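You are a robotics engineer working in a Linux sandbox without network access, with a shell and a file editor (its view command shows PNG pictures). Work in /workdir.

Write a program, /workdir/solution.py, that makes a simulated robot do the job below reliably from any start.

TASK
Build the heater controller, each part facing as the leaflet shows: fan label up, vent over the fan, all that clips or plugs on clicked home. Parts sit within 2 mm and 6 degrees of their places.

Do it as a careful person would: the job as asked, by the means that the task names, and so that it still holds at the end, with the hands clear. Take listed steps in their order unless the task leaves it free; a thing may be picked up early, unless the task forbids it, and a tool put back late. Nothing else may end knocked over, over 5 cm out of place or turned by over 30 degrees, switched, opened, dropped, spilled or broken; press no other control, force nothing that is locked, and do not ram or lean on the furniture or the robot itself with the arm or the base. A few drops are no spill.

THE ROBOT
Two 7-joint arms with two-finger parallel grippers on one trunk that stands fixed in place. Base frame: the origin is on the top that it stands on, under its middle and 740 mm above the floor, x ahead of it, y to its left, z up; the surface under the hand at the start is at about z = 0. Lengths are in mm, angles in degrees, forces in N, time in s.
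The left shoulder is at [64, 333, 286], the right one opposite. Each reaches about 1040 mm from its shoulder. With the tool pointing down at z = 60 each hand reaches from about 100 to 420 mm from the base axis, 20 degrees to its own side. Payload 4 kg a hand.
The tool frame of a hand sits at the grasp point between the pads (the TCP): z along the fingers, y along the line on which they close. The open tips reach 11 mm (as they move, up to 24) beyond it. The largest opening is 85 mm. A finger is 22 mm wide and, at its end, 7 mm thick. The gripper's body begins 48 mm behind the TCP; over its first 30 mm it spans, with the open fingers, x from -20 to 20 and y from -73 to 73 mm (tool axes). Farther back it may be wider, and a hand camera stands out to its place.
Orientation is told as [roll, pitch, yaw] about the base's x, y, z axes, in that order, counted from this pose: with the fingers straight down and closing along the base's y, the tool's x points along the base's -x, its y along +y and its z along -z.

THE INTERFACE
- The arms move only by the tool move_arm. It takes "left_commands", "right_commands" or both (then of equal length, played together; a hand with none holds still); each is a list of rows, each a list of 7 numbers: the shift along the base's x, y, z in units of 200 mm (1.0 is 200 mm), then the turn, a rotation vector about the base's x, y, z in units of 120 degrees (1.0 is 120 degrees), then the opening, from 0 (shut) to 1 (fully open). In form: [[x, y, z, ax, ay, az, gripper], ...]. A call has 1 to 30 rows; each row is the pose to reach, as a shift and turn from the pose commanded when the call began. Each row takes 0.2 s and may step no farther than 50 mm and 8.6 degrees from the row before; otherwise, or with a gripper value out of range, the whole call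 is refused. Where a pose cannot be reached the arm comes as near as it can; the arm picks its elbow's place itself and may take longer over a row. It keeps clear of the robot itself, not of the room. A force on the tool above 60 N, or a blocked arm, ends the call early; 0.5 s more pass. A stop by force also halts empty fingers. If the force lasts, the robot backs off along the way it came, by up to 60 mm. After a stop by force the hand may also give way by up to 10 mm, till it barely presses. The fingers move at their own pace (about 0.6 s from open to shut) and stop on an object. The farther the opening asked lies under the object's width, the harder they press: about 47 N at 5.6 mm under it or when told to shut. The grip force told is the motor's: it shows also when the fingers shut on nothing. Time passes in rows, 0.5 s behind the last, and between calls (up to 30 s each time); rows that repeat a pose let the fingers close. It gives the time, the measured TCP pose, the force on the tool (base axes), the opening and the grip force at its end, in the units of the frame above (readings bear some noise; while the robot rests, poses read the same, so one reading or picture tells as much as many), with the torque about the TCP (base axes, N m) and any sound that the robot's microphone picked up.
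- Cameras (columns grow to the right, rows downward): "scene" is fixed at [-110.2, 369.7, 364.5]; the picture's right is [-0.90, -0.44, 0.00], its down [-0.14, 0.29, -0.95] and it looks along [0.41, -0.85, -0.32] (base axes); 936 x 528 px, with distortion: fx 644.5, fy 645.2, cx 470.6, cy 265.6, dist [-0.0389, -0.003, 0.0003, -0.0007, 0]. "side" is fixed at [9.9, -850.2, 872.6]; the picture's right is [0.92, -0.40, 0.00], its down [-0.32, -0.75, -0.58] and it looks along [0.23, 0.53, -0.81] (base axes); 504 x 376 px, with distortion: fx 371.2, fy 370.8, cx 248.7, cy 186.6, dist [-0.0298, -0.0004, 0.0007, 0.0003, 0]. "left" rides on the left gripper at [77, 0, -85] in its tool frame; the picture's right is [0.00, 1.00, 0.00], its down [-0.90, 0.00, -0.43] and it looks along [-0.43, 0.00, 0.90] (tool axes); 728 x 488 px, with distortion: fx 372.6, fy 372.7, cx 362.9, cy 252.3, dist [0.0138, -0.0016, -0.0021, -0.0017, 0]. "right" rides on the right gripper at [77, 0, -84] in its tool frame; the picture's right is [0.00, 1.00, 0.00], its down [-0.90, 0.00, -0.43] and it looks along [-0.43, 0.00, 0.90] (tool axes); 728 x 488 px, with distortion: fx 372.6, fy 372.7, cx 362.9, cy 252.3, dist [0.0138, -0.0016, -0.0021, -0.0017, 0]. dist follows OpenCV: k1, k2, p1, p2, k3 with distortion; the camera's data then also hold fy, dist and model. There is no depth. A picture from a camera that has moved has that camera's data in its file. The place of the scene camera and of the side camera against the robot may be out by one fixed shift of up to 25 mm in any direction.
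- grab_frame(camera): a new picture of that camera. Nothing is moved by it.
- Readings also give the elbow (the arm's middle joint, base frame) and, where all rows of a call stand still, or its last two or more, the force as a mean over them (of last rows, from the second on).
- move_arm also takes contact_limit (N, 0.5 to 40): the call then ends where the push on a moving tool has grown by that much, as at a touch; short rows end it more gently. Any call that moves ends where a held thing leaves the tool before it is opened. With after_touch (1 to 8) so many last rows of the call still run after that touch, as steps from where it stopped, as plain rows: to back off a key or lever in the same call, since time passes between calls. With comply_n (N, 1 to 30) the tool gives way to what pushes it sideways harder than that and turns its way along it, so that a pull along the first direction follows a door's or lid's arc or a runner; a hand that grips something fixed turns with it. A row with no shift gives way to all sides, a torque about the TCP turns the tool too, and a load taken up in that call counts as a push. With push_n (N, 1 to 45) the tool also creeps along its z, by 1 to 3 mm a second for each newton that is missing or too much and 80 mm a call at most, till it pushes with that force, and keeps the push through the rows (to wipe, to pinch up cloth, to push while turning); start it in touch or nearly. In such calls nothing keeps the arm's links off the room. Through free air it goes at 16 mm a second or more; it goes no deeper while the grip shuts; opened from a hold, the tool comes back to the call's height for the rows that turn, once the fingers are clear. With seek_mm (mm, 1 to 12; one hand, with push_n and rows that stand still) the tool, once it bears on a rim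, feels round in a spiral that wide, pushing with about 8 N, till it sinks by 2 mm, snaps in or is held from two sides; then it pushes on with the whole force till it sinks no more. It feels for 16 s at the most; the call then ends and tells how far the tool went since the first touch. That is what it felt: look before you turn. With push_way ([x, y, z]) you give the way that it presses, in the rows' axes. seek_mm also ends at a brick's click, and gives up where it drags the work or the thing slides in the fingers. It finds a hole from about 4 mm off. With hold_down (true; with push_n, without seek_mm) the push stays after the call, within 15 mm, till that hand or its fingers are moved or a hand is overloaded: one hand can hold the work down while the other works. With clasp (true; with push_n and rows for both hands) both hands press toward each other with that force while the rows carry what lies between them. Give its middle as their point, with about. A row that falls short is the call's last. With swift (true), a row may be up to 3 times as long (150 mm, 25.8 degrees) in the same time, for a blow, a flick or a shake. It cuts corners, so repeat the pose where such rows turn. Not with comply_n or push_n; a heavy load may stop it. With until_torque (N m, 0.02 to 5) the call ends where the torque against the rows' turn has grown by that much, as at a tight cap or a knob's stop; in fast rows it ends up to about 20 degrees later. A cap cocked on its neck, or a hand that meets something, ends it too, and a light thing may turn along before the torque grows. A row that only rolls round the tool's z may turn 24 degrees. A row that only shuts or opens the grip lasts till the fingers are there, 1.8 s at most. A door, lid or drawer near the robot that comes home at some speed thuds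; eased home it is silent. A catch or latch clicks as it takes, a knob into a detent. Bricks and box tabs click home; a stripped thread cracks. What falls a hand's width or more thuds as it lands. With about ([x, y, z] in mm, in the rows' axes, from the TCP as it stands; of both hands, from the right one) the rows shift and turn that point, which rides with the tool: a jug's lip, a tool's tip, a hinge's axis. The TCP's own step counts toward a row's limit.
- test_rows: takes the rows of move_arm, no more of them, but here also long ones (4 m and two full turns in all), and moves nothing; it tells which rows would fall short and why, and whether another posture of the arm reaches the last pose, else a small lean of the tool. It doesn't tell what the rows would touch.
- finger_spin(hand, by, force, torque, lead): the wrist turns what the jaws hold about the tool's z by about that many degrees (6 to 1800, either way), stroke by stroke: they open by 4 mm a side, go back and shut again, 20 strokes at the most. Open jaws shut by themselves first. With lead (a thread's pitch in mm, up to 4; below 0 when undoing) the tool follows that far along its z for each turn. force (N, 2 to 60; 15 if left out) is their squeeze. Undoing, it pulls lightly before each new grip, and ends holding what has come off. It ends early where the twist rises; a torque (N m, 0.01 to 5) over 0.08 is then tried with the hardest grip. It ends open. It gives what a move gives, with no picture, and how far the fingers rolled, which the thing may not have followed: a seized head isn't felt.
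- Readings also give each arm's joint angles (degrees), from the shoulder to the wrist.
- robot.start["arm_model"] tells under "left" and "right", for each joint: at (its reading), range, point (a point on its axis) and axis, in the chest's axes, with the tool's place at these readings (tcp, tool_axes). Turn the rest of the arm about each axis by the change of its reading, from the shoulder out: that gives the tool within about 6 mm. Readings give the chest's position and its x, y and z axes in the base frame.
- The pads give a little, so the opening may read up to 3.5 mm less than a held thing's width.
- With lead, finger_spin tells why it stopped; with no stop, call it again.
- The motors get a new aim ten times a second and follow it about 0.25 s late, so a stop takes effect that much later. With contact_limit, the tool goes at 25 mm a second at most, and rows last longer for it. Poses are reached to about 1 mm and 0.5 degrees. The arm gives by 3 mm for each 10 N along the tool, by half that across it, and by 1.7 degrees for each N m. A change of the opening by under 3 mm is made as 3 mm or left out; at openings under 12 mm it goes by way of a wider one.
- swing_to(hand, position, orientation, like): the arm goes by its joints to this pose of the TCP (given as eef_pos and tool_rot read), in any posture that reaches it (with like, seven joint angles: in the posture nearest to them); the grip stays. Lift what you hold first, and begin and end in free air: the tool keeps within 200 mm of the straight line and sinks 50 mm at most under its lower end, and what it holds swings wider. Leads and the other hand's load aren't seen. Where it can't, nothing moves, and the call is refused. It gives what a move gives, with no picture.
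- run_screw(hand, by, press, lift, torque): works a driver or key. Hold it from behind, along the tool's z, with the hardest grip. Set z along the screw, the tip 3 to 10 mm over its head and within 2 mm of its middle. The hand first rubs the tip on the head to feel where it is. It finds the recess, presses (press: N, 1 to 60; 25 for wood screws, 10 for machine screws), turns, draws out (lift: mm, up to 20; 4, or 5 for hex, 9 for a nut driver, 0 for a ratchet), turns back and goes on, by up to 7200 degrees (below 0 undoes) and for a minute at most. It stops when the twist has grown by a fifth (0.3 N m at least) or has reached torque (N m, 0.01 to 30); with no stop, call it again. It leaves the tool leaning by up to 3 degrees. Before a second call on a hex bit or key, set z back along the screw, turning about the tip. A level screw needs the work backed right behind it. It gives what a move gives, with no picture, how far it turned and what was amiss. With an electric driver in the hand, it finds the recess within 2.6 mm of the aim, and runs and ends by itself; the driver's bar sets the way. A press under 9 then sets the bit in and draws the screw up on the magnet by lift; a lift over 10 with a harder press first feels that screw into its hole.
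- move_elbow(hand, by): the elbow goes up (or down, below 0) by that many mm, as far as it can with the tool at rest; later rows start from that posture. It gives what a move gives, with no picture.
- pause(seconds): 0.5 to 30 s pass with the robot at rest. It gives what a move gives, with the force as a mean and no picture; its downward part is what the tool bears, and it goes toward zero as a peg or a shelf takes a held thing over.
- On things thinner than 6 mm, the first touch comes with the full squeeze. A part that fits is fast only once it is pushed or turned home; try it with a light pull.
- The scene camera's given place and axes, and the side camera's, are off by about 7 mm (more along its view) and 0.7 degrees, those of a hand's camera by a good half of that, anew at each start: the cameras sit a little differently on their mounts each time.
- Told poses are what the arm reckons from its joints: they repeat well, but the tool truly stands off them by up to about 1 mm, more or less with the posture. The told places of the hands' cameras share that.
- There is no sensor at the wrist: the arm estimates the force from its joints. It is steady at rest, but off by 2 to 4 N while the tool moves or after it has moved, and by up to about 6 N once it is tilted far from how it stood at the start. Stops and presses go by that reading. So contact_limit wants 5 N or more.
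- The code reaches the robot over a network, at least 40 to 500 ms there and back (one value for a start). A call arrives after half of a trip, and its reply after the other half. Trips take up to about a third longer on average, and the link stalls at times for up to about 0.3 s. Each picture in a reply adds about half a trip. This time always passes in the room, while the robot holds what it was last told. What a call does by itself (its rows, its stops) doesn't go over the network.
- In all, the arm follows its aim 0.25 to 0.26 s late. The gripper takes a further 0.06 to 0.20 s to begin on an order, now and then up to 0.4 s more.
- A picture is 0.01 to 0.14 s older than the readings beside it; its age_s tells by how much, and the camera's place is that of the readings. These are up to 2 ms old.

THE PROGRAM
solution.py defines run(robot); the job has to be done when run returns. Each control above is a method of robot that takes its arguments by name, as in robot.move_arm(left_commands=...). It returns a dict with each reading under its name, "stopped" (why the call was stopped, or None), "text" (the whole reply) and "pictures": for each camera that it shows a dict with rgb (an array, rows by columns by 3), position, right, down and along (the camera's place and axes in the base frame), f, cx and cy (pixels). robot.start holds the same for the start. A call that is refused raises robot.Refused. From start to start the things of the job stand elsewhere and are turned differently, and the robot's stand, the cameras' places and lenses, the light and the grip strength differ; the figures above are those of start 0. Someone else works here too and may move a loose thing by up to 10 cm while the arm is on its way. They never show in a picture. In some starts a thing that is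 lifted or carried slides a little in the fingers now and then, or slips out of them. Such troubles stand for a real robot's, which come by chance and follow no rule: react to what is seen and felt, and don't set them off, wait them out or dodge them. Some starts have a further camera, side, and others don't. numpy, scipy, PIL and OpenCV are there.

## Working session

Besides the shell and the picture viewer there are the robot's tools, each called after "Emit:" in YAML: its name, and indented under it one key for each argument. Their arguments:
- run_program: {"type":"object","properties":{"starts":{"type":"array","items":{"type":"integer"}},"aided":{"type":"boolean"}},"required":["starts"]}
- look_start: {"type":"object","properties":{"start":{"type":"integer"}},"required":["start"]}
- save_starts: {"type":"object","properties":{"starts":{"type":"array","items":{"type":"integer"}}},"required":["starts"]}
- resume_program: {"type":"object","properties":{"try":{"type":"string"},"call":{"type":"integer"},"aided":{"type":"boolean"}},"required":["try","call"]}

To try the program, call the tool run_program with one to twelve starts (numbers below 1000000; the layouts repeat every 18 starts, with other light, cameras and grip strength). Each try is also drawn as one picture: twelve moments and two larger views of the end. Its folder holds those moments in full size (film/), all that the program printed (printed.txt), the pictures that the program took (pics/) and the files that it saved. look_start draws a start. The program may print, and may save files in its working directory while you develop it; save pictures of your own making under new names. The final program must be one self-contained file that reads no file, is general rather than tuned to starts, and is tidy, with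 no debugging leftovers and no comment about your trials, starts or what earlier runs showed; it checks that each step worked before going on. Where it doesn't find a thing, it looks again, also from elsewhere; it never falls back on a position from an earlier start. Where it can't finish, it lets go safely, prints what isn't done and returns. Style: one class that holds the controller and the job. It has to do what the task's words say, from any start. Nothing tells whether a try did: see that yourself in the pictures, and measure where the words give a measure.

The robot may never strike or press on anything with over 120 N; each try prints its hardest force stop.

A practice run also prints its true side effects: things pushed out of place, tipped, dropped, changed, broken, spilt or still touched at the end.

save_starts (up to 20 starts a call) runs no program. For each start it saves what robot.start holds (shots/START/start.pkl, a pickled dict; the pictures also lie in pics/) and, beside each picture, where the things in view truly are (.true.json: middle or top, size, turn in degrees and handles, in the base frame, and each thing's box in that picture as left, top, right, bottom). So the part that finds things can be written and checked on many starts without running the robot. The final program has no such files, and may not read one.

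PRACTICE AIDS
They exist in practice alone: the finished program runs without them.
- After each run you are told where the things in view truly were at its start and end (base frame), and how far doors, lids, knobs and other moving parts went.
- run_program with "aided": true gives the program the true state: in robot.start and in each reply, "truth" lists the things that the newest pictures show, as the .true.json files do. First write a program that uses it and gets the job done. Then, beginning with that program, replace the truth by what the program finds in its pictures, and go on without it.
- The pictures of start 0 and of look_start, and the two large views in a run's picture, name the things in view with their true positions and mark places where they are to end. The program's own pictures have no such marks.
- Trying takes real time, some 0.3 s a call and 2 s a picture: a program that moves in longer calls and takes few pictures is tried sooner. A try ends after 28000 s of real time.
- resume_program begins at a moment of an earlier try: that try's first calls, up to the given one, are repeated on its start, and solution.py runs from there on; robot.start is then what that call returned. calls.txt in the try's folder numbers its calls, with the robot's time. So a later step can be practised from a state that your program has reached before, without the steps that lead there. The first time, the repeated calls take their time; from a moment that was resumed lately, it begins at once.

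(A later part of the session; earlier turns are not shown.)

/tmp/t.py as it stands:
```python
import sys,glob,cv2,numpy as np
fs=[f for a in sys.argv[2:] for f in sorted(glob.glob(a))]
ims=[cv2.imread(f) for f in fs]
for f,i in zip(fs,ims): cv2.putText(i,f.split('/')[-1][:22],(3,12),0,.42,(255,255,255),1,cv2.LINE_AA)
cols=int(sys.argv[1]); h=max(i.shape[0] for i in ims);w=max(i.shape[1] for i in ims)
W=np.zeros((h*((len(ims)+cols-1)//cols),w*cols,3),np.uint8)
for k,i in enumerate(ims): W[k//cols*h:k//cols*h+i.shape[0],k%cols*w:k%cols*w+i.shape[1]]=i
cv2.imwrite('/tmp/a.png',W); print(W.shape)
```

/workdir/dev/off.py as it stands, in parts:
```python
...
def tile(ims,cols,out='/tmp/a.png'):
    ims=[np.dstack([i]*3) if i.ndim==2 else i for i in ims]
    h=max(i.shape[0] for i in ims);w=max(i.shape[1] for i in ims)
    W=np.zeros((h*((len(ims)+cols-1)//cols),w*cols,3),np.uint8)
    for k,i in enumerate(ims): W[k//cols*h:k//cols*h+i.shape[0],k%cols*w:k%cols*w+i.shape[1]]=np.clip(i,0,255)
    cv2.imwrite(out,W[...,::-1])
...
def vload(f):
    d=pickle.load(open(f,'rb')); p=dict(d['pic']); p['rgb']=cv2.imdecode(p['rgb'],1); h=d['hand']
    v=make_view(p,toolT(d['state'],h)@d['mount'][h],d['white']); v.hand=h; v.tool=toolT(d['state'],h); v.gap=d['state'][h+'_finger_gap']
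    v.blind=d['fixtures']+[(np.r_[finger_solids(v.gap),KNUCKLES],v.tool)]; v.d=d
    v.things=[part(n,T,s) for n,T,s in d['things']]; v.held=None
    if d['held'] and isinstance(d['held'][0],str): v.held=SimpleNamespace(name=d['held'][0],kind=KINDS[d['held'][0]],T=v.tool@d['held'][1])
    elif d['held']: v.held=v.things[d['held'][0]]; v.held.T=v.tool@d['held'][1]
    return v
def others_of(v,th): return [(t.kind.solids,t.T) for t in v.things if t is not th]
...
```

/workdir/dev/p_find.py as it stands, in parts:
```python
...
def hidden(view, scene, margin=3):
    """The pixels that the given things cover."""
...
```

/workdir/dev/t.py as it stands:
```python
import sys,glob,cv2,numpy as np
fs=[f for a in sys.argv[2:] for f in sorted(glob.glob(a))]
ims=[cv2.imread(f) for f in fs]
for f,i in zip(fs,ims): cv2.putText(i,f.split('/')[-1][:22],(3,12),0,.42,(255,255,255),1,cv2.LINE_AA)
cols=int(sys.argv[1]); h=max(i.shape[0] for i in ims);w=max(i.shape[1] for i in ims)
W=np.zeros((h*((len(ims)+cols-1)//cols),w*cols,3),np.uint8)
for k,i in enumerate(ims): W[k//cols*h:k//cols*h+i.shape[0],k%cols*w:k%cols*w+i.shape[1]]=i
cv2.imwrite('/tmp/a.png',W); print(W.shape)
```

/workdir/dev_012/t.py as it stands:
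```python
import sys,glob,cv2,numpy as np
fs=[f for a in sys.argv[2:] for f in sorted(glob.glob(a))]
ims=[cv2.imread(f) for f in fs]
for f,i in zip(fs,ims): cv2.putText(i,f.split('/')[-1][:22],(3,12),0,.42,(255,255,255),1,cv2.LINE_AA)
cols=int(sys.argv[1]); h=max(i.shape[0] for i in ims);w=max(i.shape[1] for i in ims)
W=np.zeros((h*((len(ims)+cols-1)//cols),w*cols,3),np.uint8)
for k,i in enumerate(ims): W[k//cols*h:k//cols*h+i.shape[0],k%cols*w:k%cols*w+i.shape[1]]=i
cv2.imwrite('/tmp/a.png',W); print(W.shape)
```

```bash
cd /workdir && for s in 11 13 15; do echo "-- $s"; awk '/== spacer/{n++} n==4' runs/015_start$s/log.txt | grep -E 'PLAN|INSPECT|NOTICED|refit spacer|staged|TROUBLE|push|left the' | head -16 | cut -c1-150; done; grep -m2 -E 'INSPECT spacer' runs/015_start{2,11,13,15}/log.txt | cut -c10-130
```

```text
-- 11
 PLAN #171 spacer right dir=45 tilt=-6 cost=16.2 stage roll 0 [ 297. -442.   38.] -> [ 376. -551.   33.]
  v23 refit spacer s=0.62 d [ 1.63 -0.29  0.  ] -10.88 z 16.82
 PLAN #178 spacer right dir=240 tilt=6 cost=16.3 stage roll 0 [ 298. -443.   38.] -> [ 373. -550.   33.]
  v24 refit spacer s=0.77 d [-0.17  0.31  0.  ] 3.06 z 16.82
  v25 staged spacer slide=0.4 q=0.90 gap 12.0
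  push 4.0:-0 1.9:0 0.4:1 0.4:7 | left [-0.88  0.01  0.92] [ 0. -4. -1.]
 PLAN #200 spacer right dir=225 tilt=-39 cost=12.8 stage roll 90 [ 384. -542.   27.] -> [ 221. -641.   25.]
  v26 refit spacer s=0.68 d [-2.2  -0.62  0.  ] 0.0 z 10.05
  v27 staged spacer slide=-0.2 q=0.69 gap 12.0
  push 4.7:-0 2.8:-1 0.4:1 -1.3:2 -1.3:8 | left [-0.38 -0.12 -1.27] [-0. -1.  1.]
 PLAN #227 spacer right dir=180 tilt=-45 cost=7.8 stage roll 90 [ 254. -630.   27.] -> [ 222. -634.   26.]
  v28 refit spacer s=0.70 d [-1.11 -0.45  0.  ] -0.5 z 6.0
  v29 staged spacer slide=-0.0 q=0.86 gap 12.0
  push 4.9:0 2.6:-0 0.3:-0 -1.3:1 -1.4:8 | left [-0.35 -0.35 -1.3 ] [-1. -0.  1.]
 PLAN #254 spacer right dir=45 tilt=0 cost=1.6 direct spin 225 [ 242. -634.   28.] -> [ 304. -407.   33.]
  v30 refit spacer s=0.74 d [-0.5   0.14  0.  ] 0.0 z 0.05
-- 13
 PLAN #167 spacer right dir=315 tilt=-39 cost=13.0 stage roll 90 [ 343. -329.   27.] -> [ 297. -103.   25.]
  v23 refit spacer s=0.70 d [ 0.64 -0.41  0.  ] 0.0 z 10.05
  v24 staged spacer slide=-0.5 q=0.70 gap 11.9
  push 5.3:-0 2.8:-0 0.6:0 -1.4:0 -1.5:5 | left [ 0.44  0.51 -1.47] [ 0. -0.  0.]
 PLAN #194 spacer right dir=90 tilt=45 cost=8.4 stage roll -90 [ 325. -125.   27.] -> [ 295. -111.   26.]
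  v25 refit spacer s=0.69 d [-1.25 -1.02  0.  ] -2.75 z 6.0
  TROUBLE there is no free spot for it
  v26 staged spacer slide=0.2 q=0.71 gap 11.9
  push 4.8:-0 2.3:0 0.2:1 -0.1:5 -0.1:10 | left [ 0.38 -0.21  0.  ] [-0.  0.  1.]
 PLAN #223 spacer right dir=270 tilt=0 cost=11.1 stage roll 0 [ 313. -117.   30.] -> [ 313. -117.   30.]
  v27 refit spacer s=0.62 d [-1.4 -0.2  0. ] -0.26 z 6.0
  v28 staged spacer slide=-0.3 q=0.60 gap 10.7
   #239 t=353.6 {} [313.1, -116.9, 37.3] F [-1.2, 0.9, 0.5] gap 0.0 STOP: stopped in row 1 (right hand): the held thing left the tool; the commanded p
  TROUBLE the right arm was stopped: stopped in row 1 (right hand): the held thing left the tool; the commanded pose is now the measured one
  v29 NOTICED spacer 0.55 [ 272. -209.    6.] up [1. 0. 0.]
  v32 INSPECT spacer 0.58 views 3 [ 272. -211.    6.] up [-1.  0.  0.] was [1. 0. 0.]
-- 15
 PLAN #160 spacer right dir=270 tilt=-45 cost=8.1 stage roll 90 [ 327. -347.   27.] -> [ 382. -340.   26.]
  v23 refit spacer s=0.64 d [0.23 0.57 0.  ] -0.59 z 6.0
  v24 staged spacer slide=-0.3 q=0.87 gap 12.0
  push 5.1:-0 2.9:0 0.5:0 -1.4:0 -1.5:6 | left [ 0.4 -0.1 -1.4] [-3.  1.  0.]
 PLAN #184 spacer right dir=165 tilt=0 cost=0.9 direct spin 105 [ 393. -322.   28.] -> [ 277. -482.   33.]
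  v25 refit spacer s=0.70 d [0.32 0.05 0.  ] 0.0 z 0.05
  push [0.11 0.16] 18.4:-0 15.9:-0 7.7:-0 -0.1:-0 -0.5:4 -0.6:11 | left [ 0.11 -0.04 -0.53] [-1. -1. -0.]
 PLAN #215 board right dir=270 tilt=0 cost=0.4 direct spin 0 [ 389. -219.   40.] -> [ 298. -448.   42.]
  INJECT left the tool row 6/11 [ 320. -425.   83.]
  TROUBLE injected
  v30 NOTICED board 0.44 [ 358. -347.    0.] up [0. 0. 1.]
  v33 INSPECT board 0.48 views 3 [ 360. -348.    8.] up [ 0.15 -0.01  0.99] was [0. 0. 1.]
 PLAN #252 board right dir=270 tilt=0 cost=0.3 direct spin 0 [ 360. -358.   36.] -> [ 298. -448.   42.]
  push [ 0.6  -0.41] 8.8:1 6.4:1 4.2:0 0.1:2 -0.2:10 | left [-1.1  -0.11  0.13] [ 1. -1.  1.]
 PLAN #283 clip right dir=0 tilt=0 cost=0.8 direct spin 45 [ 498. -216.   29.] -> [ 316. -391.   46.]
  v37 NOTICED clip 0.68 [ 464. -129.    0.] up [0. 0. 1.]
start2/log.txt:  v13 INSPECT spacer 0.72 views 3 [522. 195.  10.] up [ 0.  0. -1.] was [0. 0. 1.]
start2/log.txt:  v33 INSPECT spacer 0.60 views 3 [ 11. 172.   0.] up [0. 0. 1.] was [1. 0. 0.]
start11/log.txt:  v13 INSPECT spacer 0.61 views 3 [ 296. -438.   17.] up [ 0.45 -0.3  -0.84] was [1. 0. 0.]
start13/log.txt:  v13 INSPECT spacer 0.62 views 3 [ 333. -320.   10.] up [ 0. -0. -1.] was [1. 0. 0.]
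start13/log.txt:  v32 INSPECT spacer 0.58 views 3 [ 272. -211.    6.] up [-1.  0.  0.] was [1. 0. 0.]
start15/log.txt:  v13 INSPECT spacer 0.64 views 3 [ 327. -365.    6.] up [-1.  0.  0.] was [1. 0. 0.]
```

```bash
cd /workdir && grep -E 'INSPECT (clip|relay|radio|plug|fan|sensor)' runs/015_start15/log.txt | head -11 | cut -c1-120; grep -m3 -E 'INSPECT (clip)' runs/015_start13/log.txt| cut -c1-120;  awk '/== clip/{n++} n==4' runs/015_start15/log.txt | head -12 | cut -c1-170; python3 dev/t.py 6 runs/015_start15/o0{38,39,40,43,44,45,51,52,53}_insp.png runs/015_start15/o06[0-3]_{clip,held}.png runs/015_start15/o2{67_noticed,68_insp,69_insp,70_insp}.png; python3 -c "
import cv2; i=cv2.imread('/tmp/a.png'); cv2.imwrite('/tmp/a.png',cv2.resize(i,None,fx=.66,fy=.66,interpolation=cv2.INTER_AREA))"
```

```text
  v40 INSPECT clip 0.67 views 3 [ 463. -130.    0.] up [0. 0. 1.] was [0. 0. 1.]
  v45 INSPECT clip 0.59 views 3 [ 363. -363.    6.] up [-1.  0.  0.] was [1. 0. 0.]
  v53 INSPECT clip 0.65 views 3 [ 262. -324.    0.] up [0. 0. 1.] was [0. 0. 1.]
  v223 INSPECT relay 0.60 views 3 [ 477. -120.    0.] up [0. 0. 1.] was [0. 0. 1.]
  v238 INSPECT radio 0.55 views 3 [ 318. -227.    0.] up [0. 0. 1.] was [0. 0. 1.]
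  v246 INSPECT plug 0.61 views 3 [ 281. -284.    6.] up [-1.  0.  0.] was [1. 0. 0.]
  v258 INSPECT fan 0.59 views 3 [ 145. -491.    0.] up [0. 0. 1.] was [0. 0. 1.]
  v264 INSPECT sensor 0.59 views 3 [ 279. -828.    0.] up [0. 0. 1.] was [0. 0. 1.]
  v270 INSPECT sensor 0.18 views 3 [380. 226.  12.] up [ 0. -1. -0.] was [0. 1. 0.]
  v274 INSPECT sensor 0.20 views 3 [376. 235.   9.] up [-0.21 -0.98  0.04] was [-0.  0. -1.]
  v278 INSPECT sensor 0.21 views 3 [391. 224.  13.] up [-0.   -0.99 -0.16] was [0. 0. 1.]
  v564 INSPECT clip 0.67 views 3 [ 340. -176.    0.] up [0. 0. 1.] was [0. 0. 1.]
  v569 INSPECT clip 0.67 views 3 [ 137. -132.    0.] up [ 0. -0.  1.] was [0. 0. 1.]
  v581 INSPECT clip 0.63 views 3 [ 340. -175.   12.] up [ 0.  0. -1.] was [0. 0. 1.]
== clip #465 t=695.7 real=800
 PLAN #466 clip right dir=270 tilt=-39 cost=7.8 stage roll 90 [ 370. -347.   27.] -> [ 382. -340.   25.]
  v60 refit clip s=0.65 d [1.61 0.03 0.  ] 1.57 z 6.5
   elbow right t=721.8 [-62.8, 49.8, -21.0, 134.3, -67.2, 35.2, 174.5]
  v61 staged clip slide=-0.3 q=0.78 gap 12.8
  push 4.9:-0 3.0:-0 0.3:-1 -1.6:0 -1.6:5 -1.7:10 | left [ 0.48 -0.39 -1.56] [1. 0. 0.]
 PLAN #493 clip right dir=270 tilt=0 cost=0.7 direct spin -240 [ 393. -322.   29.] -> [ 276. -482.   46.]
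  v62 refit clip s=0.60 d [ 0.33 -0.19  0.  ] 0.0 z 0.05
  v63 held clip slide=-1.1 q=0.49 gap 12.8
  v63 refit assembly s=0.59 d [ 0.12 -0.17  0.35] 0.14 z 0.46
  push [-0.12 -0.56] 7.2:3 7.2:9 7.2:15 7.2:21 | left [-0.02  1.64  7.29] [-0. -0.  0.]
  v64 held clip slide=-1.2 q=0.57 gap 12.8
(1260, 2520, 3)
```

View /tmp/a.png

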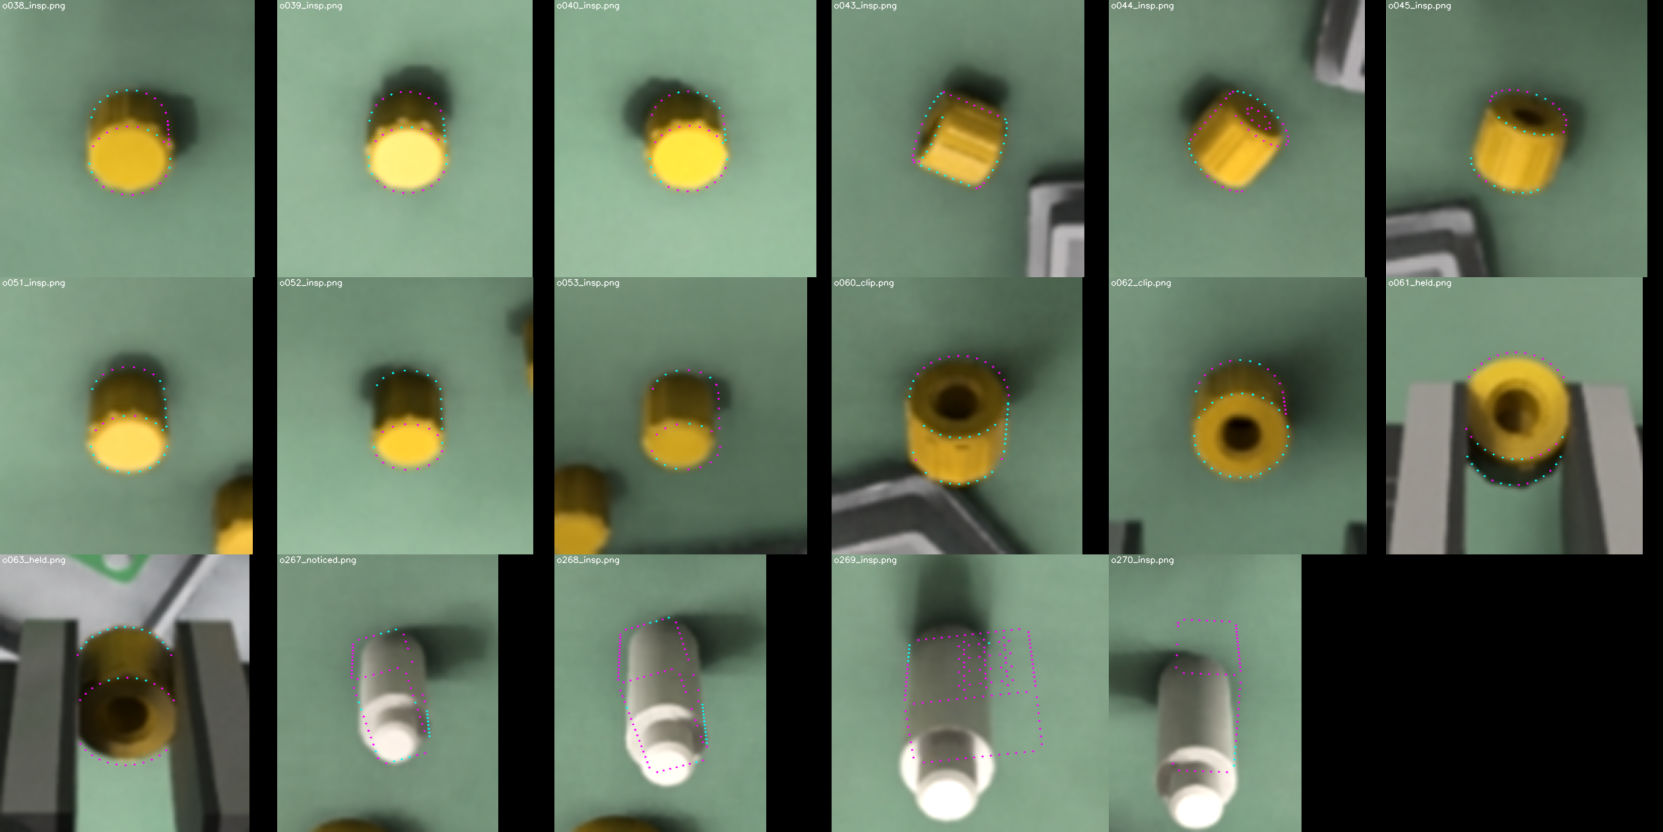

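```bash
cd /workdir && grep -A12 '== sensor' runs/015_start15/log.txt | cut -c1-170; cat > /tmp/e.py <<'E'
exec(open('dev/off.py').read())
ims=[]
for f in ['runs/015_start15/v%03d.pkl'%k for k in (265,266,267,271)]+['runs/015_start13/v%03d.pkl'%k for k in (31,86)]:
    v=vload(f); m=hidden(v,v.blind+others_of(v,None),0); im=v.rgb.copy(); 
    e=cv2.morphologyEx(m.astype(np.uint8),cv2.MORPH_GRADIENT,np.ones((2,2),np.uint8))>0; im[e]=(255,0,0); ims.append(cv2.resize(im,None,fx=.75,fy=.75,interpolation=cv2.INTER_AREA))
tile(ims,3)
E
python3 /tmp/e.py
```

```text
== sensor #2842 t=3813.7 real=4508
  v264 INSPECT sensor 0.59 views 3 [ 279. -828.    0.] up [0. 0. 1.] was [0. 0. 1.]
 PLAN #2855 sensor right dir=0 tilt=0 cost=0.2 direct spin 0 [ 279. -828.   35.] -> [ 274. -541.   41.]
  v265 refit sensor s=0.74 d [0.01 0.17 0.  ] 1.94 z 0.0
  INJECT left the tool row 10/15 [ 282. -564.   93.]
  TROUBLE injected
 PLAN #2869 sensor right dir=0 tilt=0 cost=0.4 direct spin 0 [383. 223.  35.] -> [ 274. -541.   41.]
   elbow right t=3862.6 [53.0, 58.2, -17.1, 56.4, 16.1, 67.4, 28.3]
  v266 refit sensor s=0.25 d [-0.02  0.23  0.  ] -1.3 z 0.0
  v267 NOTICED sensor 0.43 [390. 205.  12.] up [0. 1. 0.]
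  v270 INSPECT sensor 0.18 views 3 [380. 226.  12.] up [ 0. -1. -0.] was [0. 1. 0.]
  v271 NOTICED sensor 0.42 [381. 223.  24.] up [-0.  0. -1.]
  v274 INSPECT sensor 0.20 views 3 [376. 235.   9.] up [-0.21 -0.98  0.04] was [-0.  0. -1.]
```

View /tmp/a.png

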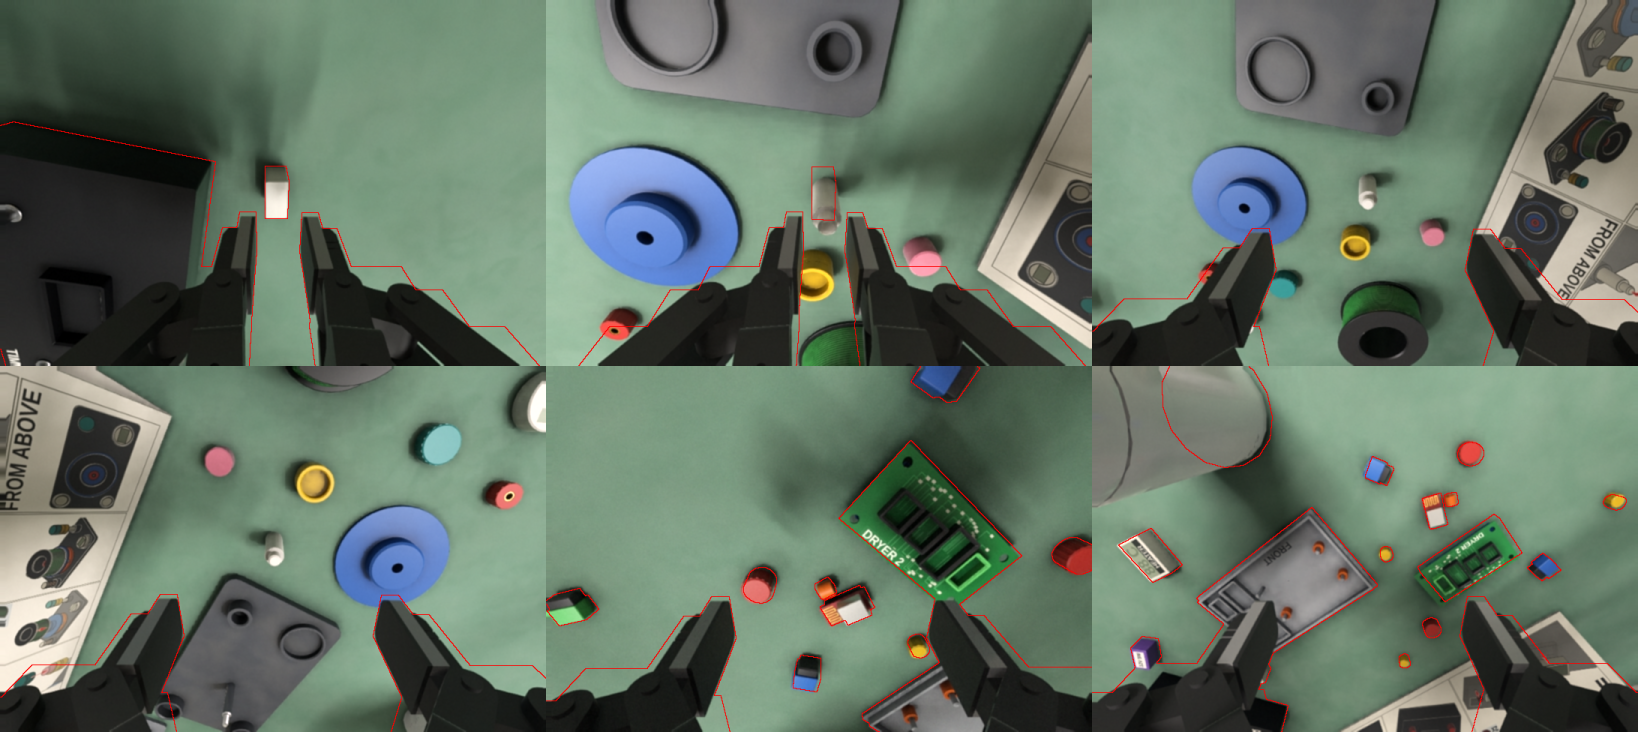

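```bash
cd /workdir && ls && ls dev && wc -l dev/p_*.py
```

```text
dev
dev_012
pics
runs
shots
solution.py
start0
ba.py
build.py
dry.py
e1.py
e2.py
e3.py
e4.py
e5.py
e6.py
ed.py
fit1.py
fit2.py
geo.py
gm.py
hand.py
mont.py
off.py
p_find.py
p_hand.py
p_head.py
p_job.py
p_parts.py
p_vision.py
shapefit.py
sum.py
t.py
tail.py
x1.py
x2.py
x3.py
x4.py
xlib.py
  284 dev/p_find.py
  268 dev/p_hand.py
   54 dev/p_head.py
  690 dev/p_job.py
   86 dev/p_parts.py
  286 dev/p_vision.py
 1668 total
```

```bash
cd /workdir && cat dev/p_head.py dev/p_parts.py
```

```text
from contextlib import suppress
from functools import lru_cache
from types import SimpleNamespace

import cv2
import numpy as np
from scipy.spatial.transform import Rotation

# Materials: the colour of a face that looks up and of one that does not, with the bench balanced.
MATERIALS = {
    'bench': ((120, 150, 125), (120, 150, 125)),
    'unknown': ((0, 0, 0), (0, 0, 0)),
    'grey': ((160, 161, 160), (56, 57, 57)),
    'black': ((55, 55, 55), (24, 28, 24)),
    'hole': ((35, 25, 20), (25, 20, 16)),
    'finger': ((130, 130, 120), (130, 130, 120)),
    'white': ((235, 232, 220), (86, 90, 76)),
    'metal': ((205, 202, 195), (92, 88, 78)),
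    'orange': ((222, 124, 62), (80, 40, 14)),
    'yellow': ((231, 200, 62), (80, 70, 19)),
    'red': ((209, 67, 58), (68, 26, 20)),
    'blue': ((76, 120, 193), (31, 50, 72)),
    'purple': ((140, 105, 178), (38, 29, 54)),
    'lime': ((125, 222, 128), (38, 88, 43)),
    'laminate': ((60, 146, 79), (20, 55, 28)),
    'lcd': ((145, 154, 128), (145, 154, 128)),
    'copper': ((217, 143, 77), (217, 143, 77)),
}
MATERIAL = {name: k for k, name in enumerate(MATERIALS)}
UNKNOWN = MATERIAL['unknown']
COLOURS = np.array([top for top, _ in MATERIALS.values()], float)
FEATURES = np.array([[0.2, 0.7, 0.3], [0.2, -0.7, 0.3], [0.2, 0.0, -0.6]], np.float32)
PALETTE = np.array([c for top, side in MATERIALS.values() for c in (side, top)], float)
SHADES = PALETTE @ FEATURES
CUBE = np.array([[x, y, z] for x in (-1, 1) for y in (-1, 1) for z in (-1, 1)])
RING = np.array([[np.cos(a), np.sin(a), z] for a in np.arange(16) * np.pi / 8 for z in (-1, 1)])
LATTICE = np.stack(np.meshgrid(*[[-0.4, -0.13, 0.13, 0.4]] * 3), -1).reshape(-1, 3)
MOUNT_SPREAD = np.array([8, 8, 8, 2, 2, 2])
ON_BENCH = np.eye(6)[[0, 1, 5]]


def box(material, width, depth, z0, z1, x=0.0, y=0.0):
    return [[x, y, (z0 + z1) / 2, width / 2, depth / 2, (z1 - z0) / 2, 0, MATERIAL[material]]]


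def rod(material, diameter, z0, z1, x=0.0, y=0.0):
    return [[x, y, (z0 + z1) / 2, diameter / 2, diameter / 2, (z1 - z0) / 2, 1, MATERIAL[material]]]


def fence(material, width, depth, wall, z0, z1, x=0.0, y=0.0):
    return [solid for s in (1, -1) for solid in
            box(material, width, wall, z0, z1, x, y + s * (depth - wall) / 2)
            + box(material, wall, depth, z0, z1, x + s * (width - wall) / 2, y)]



def kind(solids, host, seats, turns, grips, tip, entry, floor=0.0, centre=(0, 0), snaps=True):
    """A part. Its seats are told in its host's frame; turns is how many turns about its z look alike.
    grips maps the directions in which the fingers may close to its width; they meet it at centre,
    their tips at height tip and above floor. entry is how far above a seat it first touches."""
    return SimpleNamespace(solids=np.array(solids, float), host=host, seats=seats, count=len(seats) or 1, turns=turns,
                           grips=grips, point=np.array([*centre, tip], float), entry=entry, floor=floor, snaps=snaps)


def all_round(width):
    return dict.fromkeys(range(0, 360, 15), width)


def two_ways(along_x, along_y):
    return {0: along_x, 90: along_y, 180: along_x, 270: along_y}


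def one_way(along_y):
    return {90: along_y, 270: along_y}


ROUND = 360
PINS = [(x, y) for x in (-73, 17) for y in (21, -21)]
HOLES = [(x + 28, y) for x, y in PINS]
SHAFTS = [(-62, -30), (62, -30)]
# The parts in the leaflet's order. The base's x points to the fan, its y away from the front.
KINDS = {
    'base': kind(
        box('grey', 187, 119, 0, 5) + fence('grey', 180.3, 112.1, 3.2, 5, 12)
        + fence('grey', 47, 47, 3.2, 5, 11.3, 59, 26) + fence('grey', 26.9, 40.9, 3.2, 5, 11.3, 47, -30)
        + fence('grey', 20, 30.7, 3.2, 5, 11.3, 75, -30)
        + [solid for x, y in PINS for solid in rod('grey', 4.9, 5, 24, x, y)],
        None, [], 1, {}, tip=0, entry=0),
    'spacer': kind(
        rod('orange', 12, 0, 10) + rod('hole', 5.3, -0.05, 10.05),
        'base', [(x, y, 5) for x, y in PINS], ROUND, all_round(12), tip=3.5, entry=18.5, snaps=False),
    'board': kind(
        box('laminate', 104, 56, 0, 2)
        + fence('black', 17.2, 21.1, 2.4, 2, 8.7, -29) + fence('black', 17.2, 21.1, 2.4, 2, 8.7, -9)
        + fence('black', 19.3, 33.1, 2.4, 2, 8.7, 12) + fence('lime', 14.2, 25.2, 2.4, 2, 8.7, 30.6)
        + [solid for x, y in HOLES for solid in rod('hole', 5.7, -0.05, 2.05, x, y)],
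        'base', [(-28, 0, 15)], 1, one_way(33.1), tip=3.5, entry=8.5, floor=2, centre=(11, 0), snaps=False),
    'clip': kind(
        rod('yellow', 13, 0, 11.5) + rod('hole', 5, -0.05, 0),
        'base', [(x, y, 17) for x, y in PINS], ROUND, all_round(13), tip=4, entry=6.5),
    'relay': kind(
        box('black', 12, 16, 0, 7) + box('blue', 16, 19, 7, 22),
        'board', [(-29, 0, 2), (-9, 0, 2)], 2, two_ways(16, 19), tip=13, entry=7, floor=11.6),
    'radio': kind(
        box('black', 14, 28, 0, 7.5) + box('red', 18, 34, 7.5, 9.1) + box('metal', 16, 18, 9.1, 17, 0, -5)
        + box('copper', 14, 9, 9.1, 9.2, 0, 11),
        'board', [(12, 0, 2)], 1, one_way(18), tip=10.5, entry=7, floor=9.1, centre=(0, -5)),
    'plug': kind(
        box('black', 9, 20, 0, 7) + box('lime', 12, 22, 7, 20),
        'board', [(30.6, 0, 2)], 2, two_ways(12, 22), tip=13, entry=7, floor=11.6),
    'fan': kind(
        box('black', 40, 40, 0, 20) + rod('white', 15.6, 20, 20.1),
        'base', [(59, 26, 5)], 4, two_ways(40, 40), tip=9.5, entry=7, floor=7, snaps=False),
    'sensor': kind(
        box('white', 13, 24, 0, 24)
        + [box('hole', 13.1, 3.2, z, z + 2, 0, y)[0] for y in (-7.5, -2.5, 2.5, 7.5) for z in (10, 14, 18)],
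        'base', [(75, -30, 5)], 2, two_ways(13, 24), tip=11, entry=7, floor=7, snaps=False),
    'power': kind(
        box('purple', 20, 34, 0, 21) + box('white', 13, 28, 21, 21.1),
        'base', [(47, -30, 5)], 2, two_ways(20, 34), tip=10, entry=7, floor=7, snaps=False),
    'hood': kind(
        box('black', 187, 119, 0, 42) + fence('black', 56.4, 34.5, 3, 42, 50)
        + fence('white', 46.3, 42.3, 1.7, 42, 42.1, 61, 26)
        + [solid for x, y in SHAFTS for solid in rod('metal', 10, 42, 44, x, y) + rod('metal', 5.7, 44, 52, x, y)],
        'base', [(0, 0, 5)], 1, two_ways(56.4, 34.5), tip=43.5, entry=7, floor=42),
    'display': kind(
        box('white', 50, 28, 0, 19) + box('lcd', 44, 22, 19, 19.1) + box('black', 44, 8, 19, 19.12, 0, -7),
        'hood', [(0, 0, 42)], 1, two_ways(50, 28), tip=10.5, entry=8, floor=8),
    'knob': kind(
        rod('red', 20, 0, 14) + rod('hole', 6, -0.05, 0),
        'hood', [(x, y, 44) for x, y in SHAFTS], ROUND, all_round(20), tip=4, entry=8),
}
# The board is handed over on a block, and the relays and the plug on their sides.
BOARD_REST = np.array(box('unknown', 100, 52, -13, 0))
LYING = ('relay', 'plug')


def part(name, T, seat=None, doubtful=False, **notes):
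    """A part that stands at T. A doubtful one may be something else, or lie another way up."""
    return SimpleNamespace(name=name, kind=KINDS[name], T=T, seat=seat, doubtful=doubtful, checked=False, **notes)
```

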